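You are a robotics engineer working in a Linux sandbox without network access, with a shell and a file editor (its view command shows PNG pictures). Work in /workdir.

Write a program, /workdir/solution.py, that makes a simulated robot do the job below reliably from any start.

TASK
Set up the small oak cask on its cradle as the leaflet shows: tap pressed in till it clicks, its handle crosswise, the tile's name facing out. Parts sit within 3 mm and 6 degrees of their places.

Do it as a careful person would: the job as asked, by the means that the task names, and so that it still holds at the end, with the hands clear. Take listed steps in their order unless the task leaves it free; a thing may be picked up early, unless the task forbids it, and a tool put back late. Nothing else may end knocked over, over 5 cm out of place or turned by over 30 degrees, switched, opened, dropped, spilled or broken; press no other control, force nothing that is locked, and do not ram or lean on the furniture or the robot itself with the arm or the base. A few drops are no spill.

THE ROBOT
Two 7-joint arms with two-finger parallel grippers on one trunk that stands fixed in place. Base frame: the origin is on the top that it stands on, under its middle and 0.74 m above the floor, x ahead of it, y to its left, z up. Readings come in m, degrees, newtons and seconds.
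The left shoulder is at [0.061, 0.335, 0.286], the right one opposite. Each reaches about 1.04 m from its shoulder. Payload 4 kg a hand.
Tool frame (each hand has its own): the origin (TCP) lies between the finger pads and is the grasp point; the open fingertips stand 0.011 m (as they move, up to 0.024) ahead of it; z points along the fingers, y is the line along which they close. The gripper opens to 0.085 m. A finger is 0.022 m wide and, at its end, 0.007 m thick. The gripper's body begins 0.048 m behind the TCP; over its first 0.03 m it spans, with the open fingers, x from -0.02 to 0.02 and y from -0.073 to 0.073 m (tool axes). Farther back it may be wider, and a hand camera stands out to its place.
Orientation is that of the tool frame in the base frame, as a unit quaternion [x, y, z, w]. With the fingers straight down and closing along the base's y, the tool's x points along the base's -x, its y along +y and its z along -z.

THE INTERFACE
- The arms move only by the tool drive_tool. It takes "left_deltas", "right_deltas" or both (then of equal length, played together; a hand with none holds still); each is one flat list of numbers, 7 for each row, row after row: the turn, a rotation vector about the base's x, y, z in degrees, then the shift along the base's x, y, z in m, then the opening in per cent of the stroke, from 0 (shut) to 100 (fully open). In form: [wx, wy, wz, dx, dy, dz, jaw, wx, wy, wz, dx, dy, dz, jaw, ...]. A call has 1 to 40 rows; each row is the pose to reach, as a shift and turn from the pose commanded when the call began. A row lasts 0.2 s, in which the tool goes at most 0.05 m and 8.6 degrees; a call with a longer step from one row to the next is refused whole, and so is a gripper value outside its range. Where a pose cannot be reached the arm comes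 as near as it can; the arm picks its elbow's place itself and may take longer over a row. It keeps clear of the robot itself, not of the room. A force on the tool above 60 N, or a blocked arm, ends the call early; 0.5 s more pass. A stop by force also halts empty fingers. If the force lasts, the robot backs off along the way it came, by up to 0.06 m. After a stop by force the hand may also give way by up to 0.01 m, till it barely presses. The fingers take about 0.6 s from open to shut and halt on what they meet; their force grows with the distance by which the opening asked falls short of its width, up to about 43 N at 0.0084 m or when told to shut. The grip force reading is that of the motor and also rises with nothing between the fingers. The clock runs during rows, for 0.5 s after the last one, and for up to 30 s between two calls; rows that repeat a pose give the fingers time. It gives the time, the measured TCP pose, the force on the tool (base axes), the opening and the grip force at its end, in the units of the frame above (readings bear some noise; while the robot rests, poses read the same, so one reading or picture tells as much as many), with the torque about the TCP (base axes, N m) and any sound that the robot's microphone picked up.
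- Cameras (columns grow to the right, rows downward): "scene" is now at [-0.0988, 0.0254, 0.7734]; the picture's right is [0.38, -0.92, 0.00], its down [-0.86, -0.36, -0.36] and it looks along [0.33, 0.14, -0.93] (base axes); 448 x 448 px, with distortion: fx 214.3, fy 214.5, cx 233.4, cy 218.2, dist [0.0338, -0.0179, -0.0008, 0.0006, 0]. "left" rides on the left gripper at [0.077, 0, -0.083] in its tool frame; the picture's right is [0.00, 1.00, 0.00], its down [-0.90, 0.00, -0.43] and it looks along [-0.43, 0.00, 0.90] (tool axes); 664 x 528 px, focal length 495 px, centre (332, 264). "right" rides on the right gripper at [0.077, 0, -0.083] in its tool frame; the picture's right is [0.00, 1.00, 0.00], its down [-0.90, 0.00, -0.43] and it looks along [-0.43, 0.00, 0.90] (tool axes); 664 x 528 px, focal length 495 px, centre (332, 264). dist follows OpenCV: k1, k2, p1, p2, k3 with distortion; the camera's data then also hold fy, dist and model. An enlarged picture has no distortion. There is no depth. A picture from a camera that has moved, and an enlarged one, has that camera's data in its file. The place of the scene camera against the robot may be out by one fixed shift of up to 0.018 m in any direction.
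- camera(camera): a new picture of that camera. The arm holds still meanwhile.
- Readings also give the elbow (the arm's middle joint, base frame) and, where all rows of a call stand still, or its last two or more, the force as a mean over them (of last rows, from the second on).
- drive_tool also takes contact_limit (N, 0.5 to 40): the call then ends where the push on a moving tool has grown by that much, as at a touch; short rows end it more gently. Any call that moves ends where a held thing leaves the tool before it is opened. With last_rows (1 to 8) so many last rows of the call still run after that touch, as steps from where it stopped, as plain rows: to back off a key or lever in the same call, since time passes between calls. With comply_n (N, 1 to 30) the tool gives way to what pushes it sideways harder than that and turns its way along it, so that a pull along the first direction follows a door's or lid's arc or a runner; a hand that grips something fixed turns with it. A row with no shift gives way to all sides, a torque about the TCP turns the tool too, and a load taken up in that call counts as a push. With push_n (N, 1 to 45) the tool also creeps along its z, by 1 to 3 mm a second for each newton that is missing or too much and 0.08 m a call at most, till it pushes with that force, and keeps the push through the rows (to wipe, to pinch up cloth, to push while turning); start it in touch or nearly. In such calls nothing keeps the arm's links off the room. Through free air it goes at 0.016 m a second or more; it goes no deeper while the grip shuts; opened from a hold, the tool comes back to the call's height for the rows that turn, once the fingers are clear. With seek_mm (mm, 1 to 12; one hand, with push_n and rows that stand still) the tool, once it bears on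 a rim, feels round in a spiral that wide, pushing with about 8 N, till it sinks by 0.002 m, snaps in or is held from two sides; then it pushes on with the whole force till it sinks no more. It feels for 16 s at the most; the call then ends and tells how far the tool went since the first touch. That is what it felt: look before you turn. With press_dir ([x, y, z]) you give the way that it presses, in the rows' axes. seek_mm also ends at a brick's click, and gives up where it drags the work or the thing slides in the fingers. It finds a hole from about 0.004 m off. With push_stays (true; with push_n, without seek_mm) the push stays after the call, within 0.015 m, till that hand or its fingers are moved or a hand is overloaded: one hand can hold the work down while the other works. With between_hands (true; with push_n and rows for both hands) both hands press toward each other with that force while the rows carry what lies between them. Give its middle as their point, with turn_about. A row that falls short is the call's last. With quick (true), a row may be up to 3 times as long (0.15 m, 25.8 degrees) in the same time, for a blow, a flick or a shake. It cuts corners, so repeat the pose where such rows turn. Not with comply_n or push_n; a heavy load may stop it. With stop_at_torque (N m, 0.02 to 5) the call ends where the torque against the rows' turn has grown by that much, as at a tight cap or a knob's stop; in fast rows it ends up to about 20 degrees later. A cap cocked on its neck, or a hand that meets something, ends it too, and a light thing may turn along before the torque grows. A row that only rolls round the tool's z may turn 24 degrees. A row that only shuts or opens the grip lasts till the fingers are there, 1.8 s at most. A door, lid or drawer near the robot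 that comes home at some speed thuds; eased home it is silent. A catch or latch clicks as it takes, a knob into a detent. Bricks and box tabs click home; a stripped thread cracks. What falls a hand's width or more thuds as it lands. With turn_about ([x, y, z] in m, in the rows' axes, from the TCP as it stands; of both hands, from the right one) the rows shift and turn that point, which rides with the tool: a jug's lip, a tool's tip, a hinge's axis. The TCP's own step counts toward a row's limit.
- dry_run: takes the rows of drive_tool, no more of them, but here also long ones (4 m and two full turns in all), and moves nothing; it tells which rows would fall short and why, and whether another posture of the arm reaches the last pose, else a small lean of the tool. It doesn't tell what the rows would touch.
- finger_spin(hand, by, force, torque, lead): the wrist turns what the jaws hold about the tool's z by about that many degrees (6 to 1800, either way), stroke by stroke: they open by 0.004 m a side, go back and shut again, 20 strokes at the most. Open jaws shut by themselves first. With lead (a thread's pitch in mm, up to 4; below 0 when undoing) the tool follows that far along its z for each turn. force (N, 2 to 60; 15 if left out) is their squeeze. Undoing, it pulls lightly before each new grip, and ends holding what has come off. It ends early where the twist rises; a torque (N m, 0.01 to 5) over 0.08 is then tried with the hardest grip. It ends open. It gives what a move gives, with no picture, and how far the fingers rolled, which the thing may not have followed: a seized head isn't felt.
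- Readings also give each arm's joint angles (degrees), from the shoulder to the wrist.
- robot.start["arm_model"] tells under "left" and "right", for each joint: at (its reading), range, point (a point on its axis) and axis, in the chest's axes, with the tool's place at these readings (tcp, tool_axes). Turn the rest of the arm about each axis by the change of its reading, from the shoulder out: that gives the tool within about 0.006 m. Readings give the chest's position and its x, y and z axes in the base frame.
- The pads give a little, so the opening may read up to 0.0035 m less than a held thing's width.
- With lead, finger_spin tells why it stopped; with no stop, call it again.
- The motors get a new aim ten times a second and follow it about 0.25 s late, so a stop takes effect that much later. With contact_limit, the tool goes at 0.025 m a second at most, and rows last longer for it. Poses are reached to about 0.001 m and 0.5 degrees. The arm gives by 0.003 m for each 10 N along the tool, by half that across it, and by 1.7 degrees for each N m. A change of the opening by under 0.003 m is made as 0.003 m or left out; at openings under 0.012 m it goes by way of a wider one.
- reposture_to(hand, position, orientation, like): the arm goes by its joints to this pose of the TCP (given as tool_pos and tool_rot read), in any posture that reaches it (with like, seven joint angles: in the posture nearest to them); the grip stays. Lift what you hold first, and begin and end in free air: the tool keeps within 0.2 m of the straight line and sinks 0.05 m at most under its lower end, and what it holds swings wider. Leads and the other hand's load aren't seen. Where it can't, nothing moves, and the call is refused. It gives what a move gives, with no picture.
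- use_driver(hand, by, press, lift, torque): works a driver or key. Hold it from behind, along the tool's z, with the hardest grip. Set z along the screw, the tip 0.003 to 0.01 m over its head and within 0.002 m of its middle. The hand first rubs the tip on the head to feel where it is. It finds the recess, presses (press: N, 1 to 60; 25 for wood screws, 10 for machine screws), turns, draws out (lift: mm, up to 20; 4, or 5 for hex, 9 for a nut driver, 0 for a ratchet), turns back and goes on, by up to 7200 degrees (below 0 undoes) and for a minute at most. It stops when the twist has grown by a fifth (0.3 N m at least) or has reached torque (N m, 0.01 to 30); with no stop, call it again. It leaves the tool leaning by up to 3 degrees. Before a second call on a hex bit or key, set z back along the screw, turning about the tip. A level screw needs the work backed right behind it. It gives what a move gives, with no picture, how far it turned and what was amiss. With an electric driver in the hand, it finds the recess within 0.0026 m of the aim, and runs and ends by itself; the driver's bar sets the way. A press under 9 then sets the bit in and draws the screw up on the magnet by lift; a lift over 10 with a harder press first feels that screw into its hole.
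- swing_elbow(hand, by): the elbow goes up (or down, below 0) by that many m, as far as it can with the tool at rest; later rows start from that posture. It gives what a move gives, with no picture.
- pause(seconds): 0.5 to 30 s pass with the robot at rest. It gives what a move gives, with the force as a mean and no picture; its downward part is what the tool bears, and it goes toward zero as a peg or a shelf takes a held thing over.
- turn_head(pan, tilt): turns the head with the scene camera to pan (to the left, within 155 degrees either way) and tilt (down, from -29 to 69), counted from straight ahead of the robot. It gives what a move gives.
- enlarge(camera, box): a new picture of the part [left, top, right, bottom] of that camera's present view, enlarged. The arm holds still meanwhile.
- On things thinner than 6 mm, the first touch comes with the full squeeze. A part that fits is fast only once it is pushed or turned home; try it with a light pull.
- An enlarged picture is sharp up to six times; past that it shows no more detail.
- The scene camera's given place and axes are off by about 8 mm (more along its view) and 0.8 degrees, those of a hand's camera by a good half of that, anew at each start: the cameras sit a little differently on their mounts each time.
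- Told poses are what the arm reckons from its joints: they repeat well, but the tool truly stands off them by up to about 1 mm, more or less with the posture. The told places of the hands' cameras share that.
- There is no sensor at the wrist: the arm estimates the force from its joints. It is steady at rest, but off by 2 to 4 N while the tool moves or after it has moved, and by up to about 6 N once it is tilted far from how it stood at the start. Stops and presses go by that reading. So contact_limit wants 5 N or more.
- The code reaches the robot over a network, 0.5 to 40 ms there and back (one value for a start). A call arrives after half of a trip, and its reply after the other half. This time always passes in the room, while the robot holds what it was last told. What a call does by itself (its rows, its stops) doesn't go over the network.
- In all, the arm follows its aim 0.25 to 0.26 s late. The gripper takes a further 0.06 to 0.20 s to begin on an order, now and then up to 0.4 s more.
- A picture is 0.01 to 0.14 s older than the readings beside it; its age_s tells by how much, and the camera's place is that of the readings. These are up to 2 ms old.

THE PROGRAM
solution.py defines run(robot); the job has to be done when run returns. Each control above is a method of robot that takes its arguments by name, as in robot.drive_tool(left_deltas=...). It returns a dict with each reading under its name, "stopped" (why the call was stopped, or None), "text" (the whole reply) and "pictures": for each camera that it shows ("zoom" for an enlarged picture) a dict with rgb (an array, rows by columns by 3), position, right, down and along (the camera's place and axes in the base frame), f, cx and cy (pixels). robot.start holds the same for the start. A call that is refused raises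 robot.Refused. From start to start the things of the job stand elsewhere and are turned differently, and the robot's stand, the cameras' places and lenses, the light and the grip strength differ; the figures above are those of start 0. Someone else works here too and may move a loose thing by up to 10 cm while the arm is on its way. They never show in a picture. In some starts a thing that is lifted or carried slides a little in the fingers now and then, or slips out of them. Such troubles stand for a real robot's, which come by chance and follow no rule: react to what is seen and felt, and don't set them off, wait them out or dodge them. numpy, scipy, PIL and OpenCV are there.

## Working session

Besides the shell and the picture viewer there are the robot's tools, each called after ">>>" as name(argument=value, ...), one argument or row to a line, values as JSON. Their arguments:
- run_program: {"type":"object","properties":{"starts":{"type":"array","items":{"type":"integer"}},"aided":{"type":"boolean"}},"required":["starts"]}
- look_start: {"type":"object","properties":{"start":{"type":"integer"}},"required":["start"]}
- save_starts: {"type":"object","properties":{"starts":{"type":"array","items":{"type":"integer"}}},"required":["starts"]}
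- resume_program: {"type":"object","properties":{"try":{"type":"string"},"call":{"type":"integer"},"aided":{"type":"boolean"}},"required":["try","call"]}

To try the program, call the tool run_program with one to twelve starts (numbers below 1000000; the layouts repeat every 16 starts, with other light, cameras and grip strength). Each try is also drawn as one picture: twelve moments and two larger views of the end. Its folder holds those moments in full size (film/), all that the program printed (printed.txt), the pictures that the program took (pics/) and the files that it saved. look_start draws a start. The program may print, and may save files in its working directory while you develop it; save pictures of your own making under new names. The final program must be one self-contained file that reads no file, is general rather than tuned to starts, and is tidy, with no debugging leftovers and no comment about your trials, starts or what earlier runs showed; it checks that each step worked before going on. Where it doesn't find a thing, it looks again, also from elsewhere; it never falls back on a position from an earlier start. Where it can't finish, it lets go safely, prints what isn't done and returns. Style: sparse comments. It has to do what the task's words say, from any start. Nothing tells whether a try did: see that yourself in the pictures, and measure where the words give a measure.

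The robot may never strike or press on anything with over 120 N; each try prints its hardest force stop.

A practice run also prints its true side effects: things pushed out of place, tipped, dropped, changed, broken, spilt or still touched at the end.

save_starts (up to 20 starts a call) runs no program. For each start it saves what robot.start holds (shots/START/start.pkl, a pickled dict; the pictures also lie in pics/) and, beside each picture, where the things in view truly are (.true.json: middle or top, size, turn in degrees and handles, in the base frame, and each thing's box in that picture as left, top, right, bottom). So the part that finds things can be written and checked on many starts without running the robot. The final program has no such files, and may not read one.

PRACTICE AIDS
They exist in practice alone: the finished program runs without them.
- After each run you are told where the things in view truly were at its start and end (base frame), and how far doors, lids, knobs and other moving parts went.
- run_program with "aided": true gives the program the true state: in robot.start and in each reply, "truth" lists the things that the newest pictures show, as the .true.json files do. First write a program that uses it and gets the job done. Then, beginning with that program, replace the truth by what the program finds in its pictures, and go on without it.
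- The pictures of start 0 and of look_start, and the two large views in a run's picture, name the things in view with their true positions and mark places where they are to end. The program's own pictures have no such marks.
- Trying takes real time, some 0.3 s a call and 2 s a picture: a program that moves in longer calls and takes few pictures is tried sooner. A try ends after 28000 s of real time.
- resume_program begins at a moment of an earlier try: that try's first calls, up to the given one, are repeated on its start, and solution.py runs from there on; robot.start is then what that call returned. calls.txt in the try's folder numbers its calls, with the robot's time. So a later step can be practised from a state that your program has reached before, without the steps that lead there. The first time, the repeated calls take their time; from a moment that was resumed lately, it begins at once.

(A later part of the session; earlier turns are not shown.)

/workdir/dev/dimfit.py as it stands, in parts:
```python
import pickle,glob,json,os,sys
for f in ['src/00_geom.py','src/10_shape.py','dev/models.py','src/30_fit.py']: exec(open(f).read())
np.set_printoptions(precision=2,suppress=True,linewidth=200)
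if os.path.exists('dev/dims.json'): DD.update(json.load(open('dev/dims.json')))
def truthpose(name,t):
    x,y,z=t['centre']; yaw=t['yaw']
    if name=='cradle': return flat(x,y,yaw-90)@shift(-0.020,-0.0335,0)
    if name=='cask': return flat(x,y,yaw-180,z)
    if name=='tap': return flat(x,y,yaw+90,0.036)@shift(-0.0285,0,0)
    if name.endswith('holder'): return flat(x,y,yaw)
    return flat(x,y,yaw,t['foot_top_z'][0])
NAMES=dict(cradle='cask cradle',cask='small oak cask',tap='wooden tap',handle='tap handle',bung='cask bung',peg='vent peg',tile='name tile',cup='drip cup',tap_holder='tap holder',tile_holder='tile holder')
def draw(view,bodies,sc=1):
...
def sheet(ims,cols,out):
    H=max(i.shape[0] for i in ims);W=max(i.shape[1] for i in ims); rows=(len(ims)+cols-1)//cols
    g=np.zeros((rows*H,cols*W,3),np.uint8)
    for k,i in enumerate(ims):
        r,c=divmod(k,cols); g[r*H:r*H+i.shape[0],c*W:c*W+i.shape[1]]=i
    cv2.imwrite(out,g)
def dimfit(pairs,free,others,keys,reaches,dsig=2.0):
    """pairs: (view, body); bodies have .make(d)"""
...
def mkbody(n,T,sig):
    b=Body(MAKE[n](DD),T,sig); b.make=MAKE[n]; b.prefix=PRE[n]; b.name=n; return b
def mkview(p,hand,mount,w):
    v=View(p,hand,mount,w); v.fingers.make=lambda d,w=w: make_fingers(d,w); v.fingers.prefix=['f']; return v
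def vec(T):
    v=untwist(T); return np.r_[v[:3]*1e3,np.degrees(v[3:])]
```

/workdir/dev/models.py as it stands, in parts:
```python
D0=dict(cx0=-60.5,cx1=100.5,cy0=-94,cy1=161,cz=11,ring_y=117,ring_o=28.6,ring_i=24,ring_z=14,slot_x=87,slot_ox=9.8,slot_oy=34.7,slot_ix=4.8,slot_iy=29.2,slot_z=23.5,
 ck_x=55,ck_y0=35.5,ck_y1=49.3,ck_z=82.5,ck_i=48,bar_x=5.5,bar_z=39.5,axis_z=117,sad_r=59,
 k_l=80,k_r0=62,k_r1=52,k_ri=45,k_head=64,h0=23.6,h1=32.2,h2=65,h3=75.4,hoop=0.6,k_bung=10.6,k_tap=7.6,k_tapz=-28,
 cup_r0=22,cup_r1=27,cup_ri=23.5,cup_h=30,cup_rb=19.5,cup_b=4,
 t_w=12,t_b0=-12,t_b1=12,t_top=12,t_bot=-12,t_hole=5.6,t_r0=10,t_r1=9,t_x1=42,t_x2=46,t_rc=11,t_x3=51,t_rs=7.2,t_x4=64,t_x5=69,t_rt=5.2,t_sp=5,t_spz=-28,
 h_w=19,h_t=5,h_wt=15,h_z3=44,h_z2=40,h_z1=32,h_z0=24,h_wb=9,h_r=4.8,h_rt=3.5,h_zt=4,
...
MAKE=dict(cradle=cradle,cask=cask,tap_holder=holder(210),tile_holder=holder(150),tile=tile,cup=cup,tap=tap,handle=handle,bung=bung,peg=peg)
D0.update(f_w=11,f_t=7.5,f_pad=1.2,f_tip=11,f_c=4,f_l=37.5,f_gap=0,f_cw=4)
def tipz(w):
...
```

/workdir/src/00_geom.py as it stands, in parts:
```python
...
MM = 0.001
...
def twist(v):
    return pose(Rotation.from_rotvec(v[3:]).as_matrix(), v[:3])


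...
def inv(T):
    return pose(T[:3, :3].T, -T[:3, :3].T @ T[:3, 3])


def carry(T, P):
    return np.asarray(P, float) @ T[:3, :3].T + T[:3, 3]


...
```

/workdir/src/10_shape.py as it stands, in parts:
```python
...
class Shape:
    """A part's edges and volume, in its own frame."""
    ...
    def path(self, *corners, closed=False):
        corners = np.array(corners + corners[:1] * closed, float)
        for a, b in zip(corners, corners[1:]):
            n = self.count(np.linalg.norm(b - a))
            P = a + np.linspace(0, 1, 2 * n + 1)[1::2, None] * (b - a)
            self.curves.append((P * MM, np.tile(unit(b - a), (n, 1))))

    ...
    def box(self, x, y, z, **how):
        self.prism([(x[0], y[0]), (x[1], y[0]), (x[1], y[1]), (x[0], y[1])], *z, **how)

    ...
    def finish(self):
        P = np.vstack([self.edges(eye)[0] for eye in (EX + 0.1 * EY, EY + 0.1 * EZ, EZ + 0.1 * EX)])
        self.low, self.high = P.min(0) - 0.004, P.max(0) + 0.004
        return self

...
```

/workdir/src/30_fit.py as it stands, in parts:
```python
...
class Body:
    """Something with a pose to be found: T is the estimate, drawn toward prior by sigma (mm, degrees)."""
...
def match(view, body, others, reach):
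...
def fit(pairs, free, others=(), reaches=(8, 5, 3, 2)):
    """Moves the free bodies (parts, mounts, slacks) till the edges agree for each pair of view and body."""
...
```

>>> run_program(
  starts=[1,3],
  aided=true,
)

```text
start 1: the program ran to its end; ended at 55 s after 52 calls; force stops 0; side effects: none; picture: runs/008_start1/film.png
truly, at the start (base frame, m): cask cradle middle [0.356, 0.202, 0.042], turned 90.0 degrees; name tile middle [0.147, -0.108, 0.034], turned 58.0 degrees; drip cup middle [0.377, -0.094, 0.015], turned 62.0 degrees; small oak cask middle [0.159, 0.125, 0.074], turned -167.0 degrees; tap handle middle [0.324, 0.578, 0.032], turned 110.0 degrees; cask bung middle [0.305, 0.629, 0.031], turned 110.0 degrees; vent peg middle [0.187, -0.045, 0.033], turned 58.0 degrees; wooden tap middle [0.352, 0.5, 0.028], turned -160.0 degrees; tap holder middle [0.33, 0.559, 0.012], turned 110.0 degrees; cask chock middle [0.159, 0.125, 0.02], turned 103.0 degrees; tile holder middle [0.163, -0.083, 0.012], turned 58.0 degrees
truly, at the end (base frame, m): cask cradle middle [0.356, 0.202, 0.042], turned 90.0 degrees; name tile middle [0.147, -0.108, 0.034], turned 58.0 degrees; drip cup middle [0.377, -0.094, 0.015], turned 62.0 degrees; small oak cask middle [0.159, 0.125, 0.074], turned -167.0 degrees; tap handle middle [0.324, 0.578, 0.032], turned 110.0 degrees; cask bung middle [0.305, 0.629, 0.031], turned 110.0 degrees; vent peg middle [0.187, -0.045, 0.033], turned 58.0 degrees; wooden tap middle [0.352, 0.5, 0.028], turned -160.0 degrees; tap holder middle [0.33, 0.559, 0.012], turned 110.0 degrees; tile holder middle [0.163, -0.083, 0.012], turned 58.0 degrees; cask chock middle [0.159, 0.125, 0.02], turned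 103.0 degrees
4] 0.52 F [1.2, -0.5, -0.2] w 0.0851 None J [-34.6, 25.4, 8.2, 94.2, -10.8, 61.2, 97.1] []
move left [0.35 0.6  0.25] err [-1.  -0.5  0.4] 0.35 F [1.5, -2.7, -0.5] w 0.0851 None J [-23.6, 15.7, 25.5, 100.3, -7.5, 65.8, 31.4] []
move left [0.349  0.5995 0.2504] err [0. 0. 0.] 0.11 F [1.3, -2.7, -0.5] w 0.0593 None J [-23.6, 15.7, 25.4, 100.3, -7.5, 65.8, 31.4] []
move left [0.349  0.5995 0.2504] err [ 0.  -0.1  0. ] 0.0 F [1.4, -2.7, -0.5] w 0.0384 None J [-23.6, 15.7, 25.4, 100.3, -7.5, 65.8, 31.4] []
move left [0.349  0.5994 0.2504] err [ 0.   0.  -0.1] 0.11 F [1.4, -2.7, -0.4] w 0.0171 None J [-23.6, 15.7, 25.4, 100.3, -7.5, 65.8, 31.4] []
move left [0.349  0.5994 0.2503] err [0. 0. 0.] 0.0 F [1.4, -2.7, -0.4] w 0.0 None J [-23.6, 15.7, 25.4, 100.3, -7.5, 65.8, 31.4] []
move right [0.3 0.  0.3] err [-0.3 -0.1  0.5] 0.28 F [0.9, 0.6, 0.6] w 0.0851 None J [59.5, 14.2, 7.3, 91.4, -1.8, 74.4, 68.0] []
move right [0.3669 0.1831 0.3629] err [ 0.6  0.1 -0.4] 0.34 F [-0.4, -0.1, 0.8] w 0.0851 None J [49.3, 34.2, 3.7, 53.6, -24.7, 86.1, 74.1] []
move right [0.339  0.2314 0.2119] err [-0.9 -0.1 -0.8] 0.31 F [0.0, 0.2, 0.5] w 0.0851 None J [65.3, 45.6, 9.7, 55.8, -12.1, 76.4, 64.1] []
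move right [0.3778 0.228  0.2119] err [ 1.  -0.1  1.2] 0.36 F [0.5, -0.4, 0.5] w 0.0851 None J [71.5, 47.4, 27.0, 54.8, -20.2, 76.2, 0.4] []
move right [0.3331 0.202  0.3329] err [-1.1  0.1  0.4] 0.29 F [-0.2, 1.3, -1.2] w 0.0851 None J [97.4, 39.7, 51.1, 59.6, -10.1, 79.1, -56.7] []
move right [0.3854 0.202  0.1629] err [ 0.5 -0.3 -1.6] 0.44 F [1.0, 0.2, 1.6] w 0.0851 None J [73.5, 52.6, 36.8, 57.1, -28.7, 78.2, -42.7] []
move right [0.2947 0.1083 0.2082] err [0.  0.1 1.5] 0.19 F [0.8, -0.4, 0.5] w 0.0851 None J [94.3, 38.5, 56.3, 85.6, -32.3, 73.4, -94.5] []
move right [0.4679 0.2083 0.2082] err [-0.3  0.3 -0.6] 0.14 F [1.0, 0.4, -1.4] w 0.0851 None J [62.8, 61.8, 47.2, 28.6, -40.0, 97.4, -102.0] []
move right [ 0.1545 -0.0684  0.2061] err [ 0.1 -0.8 -0.1] 0.15 F [1.0, -0.3, 1.1] w 0.0851 None J [136.6, 29.6, 75.9, 114.9, -11.7, 68.6, -114.5] []
move right [ 0.1629 -0.0828  0.0915] err [ 0.5  0.6 -0.1] 0.31 F [0.4, -0.2, -1.1] w 0.0851 None J [109.6, 25.4, 55.0, 137.1, -37.7, 33.9, -84.9] []
move right [ 0.1628 -0.083   0.0915] err [-0.3 -0.3  0.9] 0.27 F [1.4, -0.7, 0.5] w 0.0851 None J [93.3, 19.6, 32.4, 137.3, -22.4, 27.5, -32.2] []
move right [ 0.1802 -0.08    0.3054] err [ 0.2  0.3 -0.6] 0.43 F [0.3, -0.3, -0.3] w 0.0851 None J [123.4, -11.7, 35.0, 117.6, 23.5, 70.3, -86.8] []

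start 3: the program ran to its end; ended at 58 s after 52 calls; force stops 0; side effects: none; picture: runs/008_start3/film.png
truly, at the start (base frame, m): cask cradle middle [0.356, 0.202, 0.042], turned 90.0 degrees; name tile middle [0.201, -0.064, 0.034], turned 73.0 degrees; drip cup middle [0.34, -0.105, 0.015], turned 111.0 degrees; small oak cask middle [0.164, 0.154, 0.074], turned -173.0 degrees; tap handle middle [0.196, 0.491, 0.032], turned 96.0 degrees; cask bung middle [0.19, 0.546, 0.031], turned 96.0 degrees; vent peg middle [0.223, 0.008, 0.033], turned 73.0 degrees; wooden tap middle [0.204, 0.409, 0.028], turned -174.0 degrees; tap holder middle [0.198, 0.472, 0.012], turned 96.0 degrees; tile holder middle [0.21, -0.035, 0.012], turned 73.0 degrees; cask chock middle [0.164, 0.154, 0.02], turned 97.0 degrees
truly, at the end (base frame, m): cask cradle middle [0.356, 0.202, 0.042], turned 90.0 degrees; name tile middle [0.201, -0.064, 0.034], turned 73.0 degrees; drip cup middle [0.34, -0.105, 0.015], turned 111.0 degrees; small oak cask middle [0.164, 0.154, 0.074], turned -173.0 degrees; tap handle middle [0.196, 0.491, 0.032], turned 96.0 degrees; cask bung middle [0.19, 0.546, 0.031], turned 96.0 degrees; vent peg middle [0.223, 0.008, 0.033], turned 73.0 degrees; wooden tap middle [0.204, 0.409, 0.028], turned -174.0 degrees; tile holder middle [0.21, -0.035, 0.012], turned 73.0 degrees; tap holder middle [0.198, 0.472, 0.012], turned 96.0 degrees; cask chock middle [0.164, 0.154, 0.02], turned 97.0 degrees
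] w 0.0851 None J [-90.2, 70.7, -119.6, 119.5, 56.6, 98.8, 11.2] []
move left [0.35 0.6  0.25] err [0.1 0.2 0.6] 0.27 F [-1.0, -0.7, -0.7] w 0.0851 None J [-89.9, 55.4, -101.0, 97.8, 54.2, 94.9, -32.6] []
move left [0.3501 0.6002 0.2506] err [0. 0. 0.] 0.0 F [-1.1, -0.7, -0.6] w 0.0593 None J [-89.9, 55.4, -101.0, 97.8, 54.2, 94.9, -32.6] []
move left [0.3501 0.6002 0.2506] err [ 0.   0.  -0.1] 0.0 F [-1.1, -0.7, -0.6] w 0.0384 None J [-89.9, 55.4, -101.0, 97.8, 54.2, 94.9, -32.7] []
move left [0.3501 0.6002 0.2505] err [0.  0.  0.1] 0.0 F [-1.2, -0.7, -0.6] w 0.0173 None J [-89.9, 55.4, -101.0, 97.8, 54.2, 94.9, -32.7] []
move left [0.3501 0.6002 0.2506] err [ 0.   0.  -0.1] 0.0 F [-1.2, -0.7, -0.6] w 0.0 None J [-89.9, 55.4, -101.0, 97.8, 54.2, 94.9, -32.7] []
move right [0.3 0.  0.3] err [-0.1 -0.6  0.1] 0.19 F [1.4, 1.6, 0.7] w 0.0851 None J [64.1, 14.2, 13.4, 91.6, -3.5, 74.4, 70.0] []
move right [0.3669 0.1831 0.3629] err [ 0.4  0.7 -0.1] 0.26 F [3.2, -0.1, -0.4] w 0.0851 None J [53.0, 34.0, 11.4, 54.0, -29.0, 87.0, 76.1] []
move right [0.339  0.2314 0.2119] err [ 0.1 -0.5  0.2] 0.41 F [-0.1, -1.1, -0.2] w 0.0851 None J [68.1, 45.8, 16.6, 55.9, -17.2, 77.2, 66.6] []
move right [0.3778 0.228  0.2119] err [-0.6  0.8 -0.1] 0.51 F [-0.2, 0.1, -0.3] w 0.0851 None J [74.1, 48.3, 33.3, 55.0, -25.1, 77.1, 3.3] []
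move right [0.3331 0.202  0.3329] err [ 0.3 -0.5  0.2] 0.23 F [-1.7, 0.0, -1.6] w 0.0851 None J [99.2, 41.4, 57.5, 59.7, -15.3, 79.9, -53.6] []
move right [0.3854 0.202  0.1629] err [-0.4  0.2 -0.4] 0.23 F [0.9, -0.7, -0.8] w 0.0851 None J [75.4, 53.5, 42.0, 57.3, -32.9, 79.4, -40.6] []
move right [0.2947 0.1083 0.2082] err [ 0.4 -0.5  0.5] 0.22 F [1.1, -0.1, -0.4] w 0.0851 None J [96.6, 40.7, 61.9, 86.0, -36.1, 75.2, -91.1] []
move right [0.4679 0.2083 0.2082] err [-0.2  0.4 -0.1] 0.26 F [-0.7, -0.4, -2.6] w 0.0851 None J [63.4, 62.3, 51.4, 28.6, -43.9, 98.3, -100.8] []
move right [ 0.2015 -0.0204  0.2061] err [ 0.2 -0.3 -0.4] 0.19 F [-0.4, -0.1, -0.5] w 0.0851 None J [125.2, 39.0, 76.3, 105.2, -19.3, 72.9, -103.1] []
move right [ 0.2099 -0.0348  0.0915] err [-0.2  0.7  0.7] 0.21 F [1.0, 1.1, 0.4] w 0.0851 None J [105.0, 33.8, 58.5, 126.1, -42.5, 43.6, -77.6] []
move right [ 0.2098 -0.035   0.0915] err [-0.2 -0.7 -0.5] 0.39 F [2.0, 1.4, -0.7] w 0.0851 None J [92.9, 27.2, 39.5, 126.7, -29.5, 35.2, -22.2] []
move right [ 0.2272 -0.032   0.3054] err [1.2 0.5 0.1] 0.37 F [1.0, 1.0, -1.6] w 0.0851 None J [126.0, -2.2, 52.6, 110.4, 17.0, 64.7, -69.6] []
```

```bash
cd /workdir; cat > dev/t8.py <<'E'
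exec(open('dev/dimfit.py').read())
from scipy.optimize import least_squares
for run in ('008_start1','008_start3'):
  ps=[pickle.load(open(f,'rb')) for f in sorted(glob.glob(f'runs/{run}/p*.pkl'))]
  tr=ps[-1]['truth']
  for h in ('left','right'):
    B={n:mkbody(n,truthpose(n,tr[NAMES[n]]),(1,1,0.05,.05,.05,1) if n in('cradle','cup','tap_holder','tile_holder') else (1,1,.5,2,2,1)) for n in NAMES}
    M=Body(None,np.eye(4),(3,3,3,.3,.3,.3))
    V=[mkview(p,h,M,p['width']) for p in ps if p['hand']==h and p['width']>0.08]
    use=[B[n] for n in ('cradle','tap_holder','tile_holder','cask','cup')]
    fit([(v,b) for v in V for b in use],[M],B.values(),(16,12,8,5))
    for v in V: v.slack.sigma*=3
    fit([(v,b) for v in V for b in use],[M,*use,*[v.slack for v in V]],B.values(),(5,3,3,2))
    print(run,h,'mount',vec(M.T))
    for v in V: print('   ',vec(v.slack.T))
    data=[(i,j,match(v,b,B.values(),2)) for i,v in enumerate(V) for j,b in enumerate(use)]; data=[d for d in data if d[2] is not None]
    def res(x,nint):
        intr=np.zeros(4); intr[:nint]=x[:nint]; x=x[nint:]
        R=[]
        for i,j,(P,t,n,w) in data:
            v=V[i]; C=v.told@twist(x[6+6*i:12+6*i]*1e-3)@twist(x[:6]*1e-3)
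            Q=carry(inv(C)@use[j].T@twist(np.r_[x[6+6*len(V)+3*j:][:2],0,0,0,x[6+6*len(V)+3*j+2]]*1e-3),P); q=Q[:,:2]/Q[:,2:]
            uv=v.f*(1+intr[0]/100)*q*(1+intr[1]/100*(q**2).sum(1,keepdims=True))+v.centre+intr[2:]
            R.append(np.sqrt(w)*((uv-t)*n).sum(1))
        R.append((x[6:6+6*len(V)].reshape(-1,6)/[.6,.6,.6,2,2,2]).ravel())
        return np.concatenate(R)
    for nint in (0,1,2,4):
        r=least_squares(res,np.zeros(nint+6+6*len(V)+3*len(use)),args=(nint,),loss='soft_l1',max_nfev=6)
        print(nint,round(r.cost,1),r.x[:nint],r.x[nint:nint+3],np.degrees(r.x[nint+3:nint+6]*1e-3))
E
python3 dev/t8.py
```

```text
008_start1 left mount [ 2.11  2.51  4.44 -0.41  0.06  0.1 ]
    [ 1.04 -0.43 -0.37 -0.04  0.05  0.03]
    [ 0.01 -0.27  0.2  -0.08  0.15  0.07]
    [-0.55 -0.06  0.99 -0.14  0.27  0.13]
    [ 0.53  0.07  0.62  0.04 -0.01  0.02]
    [ 0.24 -0.39  0.26  0.06  0.01  0.01]
    [-1.01  0.11 -0.55 -0.1  -0.04  0.04]
    [-0.58 -0.02  0.45  0.03 -0.03 -0.05]
    [ 0.14  0.92  0.08  0.04 -0.13 -0.16]
    [ 1.02 -0.06 -0.51 -0.02 -0.14  0.05]
    [-0.3   0.73 -0.06 -0.06 -0.09 -0.09]
0 765.6 [] [2.2  4.   2.44] [-0.07  0.03  0.  ]
1 734.6 [1.22] [1.85 3.63 1.04] [-0.08  0.04  0.01]
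2 727.3 [1.17 0.29] [1.85 3.63 1.03] [-0.08  0.04  0.01]
4 857.9 [ 1.2   0.26 -0.79 -1.86] [1.43 2.75 1.02] [-0.06  0.02  0.01]
008_start1 right mount [ 1.18  1.6  -1.6  -0.2  -0.49  0.01]
    [-0.15 -0.    0.11  0.1  -0.09 -0.01]
    [-0.84 -0.05 -0.2   0.11  0.06 -0.04]
    [ 0.09 -0.02  0.7  -0.05 -0.14  0.  ]
    [ 0.12  0.61  0.39 -0.04 -0.15  0.04]
    [ 0.21 -0.46  0.1  -0.12 -0.05 -0.02]
    [ 0.61 -0.19 -0.22 -0.11 -0.01  0.08]
    [ 0.58 -0.19  0.07 -0.03  0.03 -0.03]
    [ 0.02 -0.22 -0.17 -0.1   0.13  0.02]
    [-0.45  0.02 -0.49  0.11  0.02  0.  ]
    [ 0.43  0.53 -0.44  0.08 -0.05 -0.02]
    [-0.32  0.38 -0.25 -0.08 -0.06 -0.02]
0 662.5 [] [-0.36  1.47 -1.5 ] [-0.16 -0.25  0.01]
1 375.3 [0.17] [ 1.12  1.05 -2.23] [-0.26 -0.51 -0.01]
2 375.7 [0.18 0.16] [ 1.14  1.07 -2.36] [-0.26 -0.52 -0.01]
4 767.7 [-0.37 -0.09  1.49 -1.27] [-0.43  1.4  -0.88] [-0.05 -0.09  0.01]
008_start3 left mount [-1.47 -1.86 -8.18  0.64  0.02  0.01]
    [ 0.   -0.37 -0.3  -0.02  0.06  0.04]
    [-0.38  0.69 -0.6   0.22  0.04 -0.03]
    [-0.35 -0.32 -0.08 -0.12  0.16  0.01]
    [ 0.   -0.61  0.11 -0.01 -0.06  0.02]
    [-0.   -0.55  0.07 -0.03 -0.01 -0.04]
    [ 0.08  0.11 -0.31  0.1  -0.02 -0.03]
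    [ 0.23  0.59 -0.13  0.19 -0.02 -0.01]
    [ 0.18  0.1  -0.35  0.05 -0.07  0.02]
    [ 0.2   0.13  0.3  -0.05 -0.07  0.01]
    [-0.33 -0.25 -0.75  0.08  0.01  0.02]
0 687.6 [] [-0.89 -4.47 -8.23] [ 0.15 -0.01  0.  ]
1 835.5 [-1.99] [-1.01 -4.5  -1.52] [ 0.1  -0.01 -0.  ]
2 832.3 [-1.91 -0.26] [-1.01 -4.5  -1.51] [ 0.1  -0.01 -0.  ]
4 950.0 [-2.16 -0.3   0.37  2.58] [-0.86 -3.59 -1.53] [ 0.08 -0.01 -0.  ]
008_start3 right mount [ 1.11 -2.53 -5.37  0.01 -0.46  0.28]
    [ 0.46 -0.29 -0.12 -0.04 -0.09 -0.01]
    [-0.01 -0.08  0.15 -0.03  0.    0.  ]
    [ 0.18 -0.35  0.35 -0.02 -0.11  0.05]
    [-0.1  -0.04  0.49 -0.06 -0.05  0.01]
    [-0.07 -0.81  0.41 -0.14 -0.01 -0.01]
    [ 0.19  0.16 -0.09 -0.02 -0.09  0.07]
    [-0.31 -0.32  0.07  0.06 -0.04  0.08]
    [ 0.37  0.16 -0.34  0.02 -0.06  0.02]
    [-0.02  0.27 -0.92  0.14  0.09  0.03]
    [ 0.41  0.42 -0.91  0.13  0.01 -0.  ]
    [-0.83  0.24 -0.44 -0.02  0.06 -0.06]
0 1136.1 [] [-0.49 -2.82 -5.4 ] [-0.02 -0.21  0.15]
1 630.5 [-0.51] [ 0.22 -2.69 -3.74] [-0.02 -0.32  0.18]
2 612.5 [-0.51 -0.22] [ 0.2  -2.67 -3.62] [-0.02 -0.31  0.18]
4 687.5 [ 0.02 -0.2   2.13  0.  ] [ 1.5  -2.81 -5.42] [-0.04 -0.31  0.21]
```

```bash
cd /workdir; python3 - <<'E'
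import re
s=open('dev/models.py').read()
s=s[:s.index('D0.update(f_w=11')]
s+='''D0.update(f_w=11,f_t=6.7,f_pad=1.4,f_tip=11,f_l=37.5,f_gap=0,f_r=5,f_rise=13,f_mid=0)
def tipz(d,w):
    c=lambda w: np.sqrt(57**2-(w/2-5)**2)
    u=(c(w)-c(85))/(c(0)-c(85))
    return d['f_rise']*u+d['f_mid']*4*u*(1-u)
def make_fingers(d,width):
    w=width/MM; s=Shape(1.5); z=d['f_tip']+tipz(d,w); a=d['f_w']; r=d['f_r']
    for sg in (1,-1):
        y0=sg*(w/2+d['f_gap']); y1=y0+sg*d['f_pad']; y2=y0+sg*d['f_t']
        s.path((a,y1,z-r),(a,y1,z-d['f_l']),(a,y2,z-d['f_l']),(a,y2,z-r))
        s.path((a-0.3*r,y0,z-0.3*r),(a-0.3*r,y2,z-0.3*r))
        if w>30:
            s.path((a-r,y0,z),(r-a,y0,z))
            s.path((-a,y0,z-r),(-a,y0,z-30))
        s.box((-a,a),sorted((y0,y2)),(z-d['f_l'],z-3),edges='')
        s.box((-a+3,a-3),sorted((y0,y2)),(z-d['f_l'],z),edges='')
        s.box((-7,7),sorted((y0+sg*3,y0+sg*16)),(z-70,z-13),edges='')
    s.finish(); s.low=np.array([-0.012,-0.065,-0.06]); s.high=np.array([0.012,0.065,0.026])
    return s
DD=dict(D0)
def fingers(width): return make_fingers(DD,width)
'''
open('dev/models.py','w').write(s)
import json
d=json.load(open('dev/dims.json')); d={k:v for k,v in d.items() if not k.startswith('f_')}; json.dump(d,open('dev/dims.json','w'))
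E
cat > dev/t9.py <<'E'
exec(open('dev/dimfit.py').read())
pairs=[];free=[];oth={};VV=[];MM_={};fp=[];BB={}
for run in ('008_start1','008_start3'):
  ps=[pickle.load(open(f,'rb')) for f in sorted(glob.glob(f'runs/{run}/p*.pkl'))]
  tr=ps[-1]['truth']
  B=BB[run]={n:mkbody(n,truthpose(n,tr[NAMES[n]]),(2,2,0.05,.05,.05,1) if n in('cradle','cup','tap_holder','tile_holder') else (2,2,.5,2,2,1)) for n in NAMES}
  free+=B.values()
  for h in ('left','right'):
    M=MM_[run,h]=Body(None,np.eye(4),(3,3,3,.3,.3,.3))
    Vall=[mkview(p,h,M,p['width']) for p in ps if p['hand']==h]
    V=[v for v,p in zip(Vall,[p for p in ps if p['hand']==h]) if p['width']>0.08]
    use=[B[n] for n in ('cradle','tap_holder','tile_holder','cask','cup')]
    fit([(v,b) for v in V for b in use],[M],B.values(),(16,12,8,5))
    fit([(v,b) for v in V for b in B.values()],[M,*B.values(),*[v.slack for v in V]],B.values(),(5,3,3,2))
    pairs+=[(v,b) for v in V for b in B.values()]; free+=[M,*[v.slack for v in V]]
    for v in Vall: oth[v]=list(B.values())
    fp+=[(v,v.fingers) for v in Vall]; VV.append(Vall)
    print(run,h,vec(M.T))
fk=[k for k in D0 if k.startswith('f_')]
dimfit(fp,[],lambda v:(),fk,(8,6,5,4,3))
keys=[k for k in D0 if k not in ('k_l','cx0','cy0','cup_h','h_z3','b_h','p_h','th','t_b0','t_bot')]
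dimfit(pairs+fp,free+[b for _,b in fp],lambda v:oth[v],keys,(3,3,2,2,2))
for k,m in MM_.items(): print(k,vec(m.T))
for run in BB:
    for n,b in BB[run].items(): print(n,vec(inv(b.prior)@b.T))
for v,b in fp[::3]: print(vec(b.T))
ims=[draw(v,[v.fingers],1.4)[420:] for v in (VV[0][0],VV[1][0],VV[2][0],VV[3][0],*VV[2][-4:])]
sheet(ims,2,'dev/m.png')
json.dump(DD,open('dev/dims1.json','w'))
E
python3 dev/t9.py
```

```text
008_start1 left [ 1.96  2.5   4.87 -0.5   0.11 -0.04]
008_start1 right [ 1.02  1.3  -1.81 -0.23 -0.51  0.05]
008_start3 left [-1.34 -2.04 -8.22  0.64  0.   -0.14]
008_start3 right [ 1.13 -2.7  -5.53 -0.01 -0.49  0.28]
reach 8 median err 1.3292018845677507
reach 6 median err 0.39845034480094765
reach 5 median err 0.43082088977095934
reach 4 median err 0.392562001943633
reach 3 median err 0.37177193164825656
f_w=11.26(0.03), f_t=6.34(0.04), f_tip=11.90(0.05), f_l=38.24(0.08), f_gap=0.38(0.02), f_tip0=24.00(2.00), f_pad=1.24(0.04), f_r=5.44(0.17), f_rise=11.79(0.08), f_mid=-0.29(0.11)
reach 3 median err 0.478432769887143
reach 3 median err 0.2647242322564049
reach 2 median err 0.21235837042334227
reach 2 median err 0.19705818593504357
reach 2 median err 0.18860448151827136
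cx1=101.57(0.09), cy1=159.73(0.10), cz=10.77(0.16), ring_y=116.27(0.09), ring_o=28.15(0.06), ring_i=24.42(0.06), ring_z=15.75(0.17), slot_x=88.04(0.07), slot_ox=9.89(0.07), slot_oy=35.83(0.13), slot_ix=4.81(0.05), slot_iy=29.01(0.14), slot_z=23.93(0.21), ck_x=55.95(0.07), ck_y0=35.89(0.04), ck_y1=50.05(0.05), ck_z=83.12(0.19), ck_i=48.00(2.00), bar_x=5.26(0.09), bar_z=40.80(0.27), axis_z=118.34(0.65), sad_r=59.87(0.56), k_r0=62.07(0.08), k_r1=51.91(0.07), k_ri=44.77(0.08), k_head=65.57(0.15), h0=21.92(0.05), h1=32.06(0.05), h2=61.88(0.06), h3=75.05(0.06), hoop=0.31(0.07), k_bung=11.00(0.10), k_tap=7.11(0.15), k_tapz=-26.80(0.35), cup_r0=22.34(0.12), cup_r1=28.02(0.06), cup_ri=24.31(0.06), cup_rb=19.52(0.16), cup_b=5.56(0.86), t_w=11.74(0.04), t_b1=12.54(0.06), t_top=11.44(0.14), t_hole=5.47(0.06), t_r0=10.20(0.09), t_r1=9.20(0.07), t_x1=42.20(0.65), t_x2=46.78(0.60), t_rc=10.91(0.07), t_x3=50.87(0.08), t_rs=7.37(0.07), t_x4=64.73(0.52), t_x5=68.93(0.10), t_rt=5.57(0.12), t_sp=5.00(2.00), t_spz=-28.00(2.00), h_w=18.96(0.04), h_t=5.01(0.02), h_wt=15.04(0.05), h_z2=39.86(0.14), h_z1=29.95(0.17), h_z0=21.96(0.31), h_wb=7.88(0.54), h_r=5.83(0.13), h_rt=3.50(2.00), h_zt=4.00(2.00), b_r=13.60(0.02), b_z1=23.28(0.16), b_z0=16.13(0.64), b_rs=10.76(0.12), b_rt=8.00(2.00), b_zt=5.00(2.00), b_hole=4.35(0.03), p_rt=4.01(0.05), p_z2=36.03(0.38), p_r=6.34(0.04), p_z1=23.94(0.41), p_z0=19.65(0.50), p_rs=3.91(0.09), p_rb=2.00(2.00), p_zt=3.00(2.00), f_w=10.96(0.05), f_t=6.60(0.05), f_tip=11.13(0.17), f_l=37.46(0.11), f_gap=0.07(0.04), f_tip0=24.00(2.00), tl=28.17(0.04), tt=4.12(0.02), f_pad=1.51(0.05), f_r=4.69(0.17), f_rise=11.58(0.22), f_mid=-0.28(0.26)
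('008_start1', 'left') [ 1.8   3.    5.28 -0.43  0.12 -0.07]
('008_start1', 'right') [ 0.99  1.62 -1.7  -0.19 -0.48  0.04]
('008_start3', 'left') [-1.24 -1.41 -8.11  0.72 -0.01 -0.19]
('008_start3', 'right') [ 1.3  -2.23 -5.68  0.01 -0.52  0.31]
cradle [-0.3   1.24 -0.01 -0.08 -0.03 -0.  ]
cask [ 0.1  -0.26  0.   -0.12  0.46 -0.01]
tap [ 1.05 -0.17  0.41 -1.26  1.88  0.35]
handle [-0.67  0.76  0.35 -0.3  -0.03  0.23]
bung [-0.11  0.61  0.22 -0.24  0.19  0.  ]
peg [ 0.12 -0.51  0.31 -0.48  0.48  0.  ]
tile [-0.17 -0.5   0.31 -0.58 -0.06 -0.47]
cup [-0.15 -1.34  0.   -0.    0.01 -0.  ]
tap_holder [-0.93 -0.07 -0.02  0.03  0.05  0.22]
tile_holder [ 0.2  -0.27 -0.01  0.    0.01 -0.42]
cradle [-0.58  1.32  0.02  0.01 -0.05 -0.02]
cask [ 0.24 -0.01  0.08 -0.03  0.17 -0.52]
tap [ 0.13 -0.06  0.65 -0.56  1.8  -0.19]
handle [ 0.69  0.33  0.26 -0.14  0.11 -0.22]
bung [ 0.6  -0.11  0.39 -0.11 -0.15 -0.  ]
peg [-0.14 -0.4   0.39 -0.6   0.12 -0.  ]
tile [-0.    0.05  0.2  -0.28 -0.01 -0.1 ]
cup [-0.87  0.05  0.01 -0.    0.   -0.  ]
tap_holder [-0.15  0.45 -0.02  0.06 -0.02 -0.25]
tile_holder [-0.24  0.08 -0.02  0.01 -0.   -0.05]
[ 0.04  0.03  0.01  0.   -0.   -0.  ]
[ 0.03  0.04 -0.05 -0.   -0.   -0.  ]
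[ 0.03  0.07 -0.    0.   -0.   -0.  ]
[ 0.01  0.08  0.02  0.   -0.   -0.  ]
[ 0.12  0.03 -0.12  0.    0.    0.  ]
[ 0.    0.02 -0.02  0.   -0.01 -0.  ]
[-0.01  0.02  0.02  0.01 -0.    0.  ]
[-0.    0.03 -0.01  0.02 -0.01 -0.  ]
[-0.    0.02  0.01  0.   -0.    0.  ]
[ 0.02  0.02 -0.04  0.   -0.   -0.  ]
[ 0.04  0.01 -0.02 -0.   -0.   -0.  ]
[ 0.03  0.02 -0.04  0.01 -0.    0.  ]
[-0.12  0.02  0.26  0.01 -0.   -0.  ]
[ 0.    0.    0.01 -0.01 -0.    0.  ]
[-0.   -0.    0.07 -0.01  0.    0.  ]
[ 0.01 -0.01  0.06  0.01  0.    0.  ]
[ 0.01 -0.    0.06 -0.01 -0.    0.01]
```

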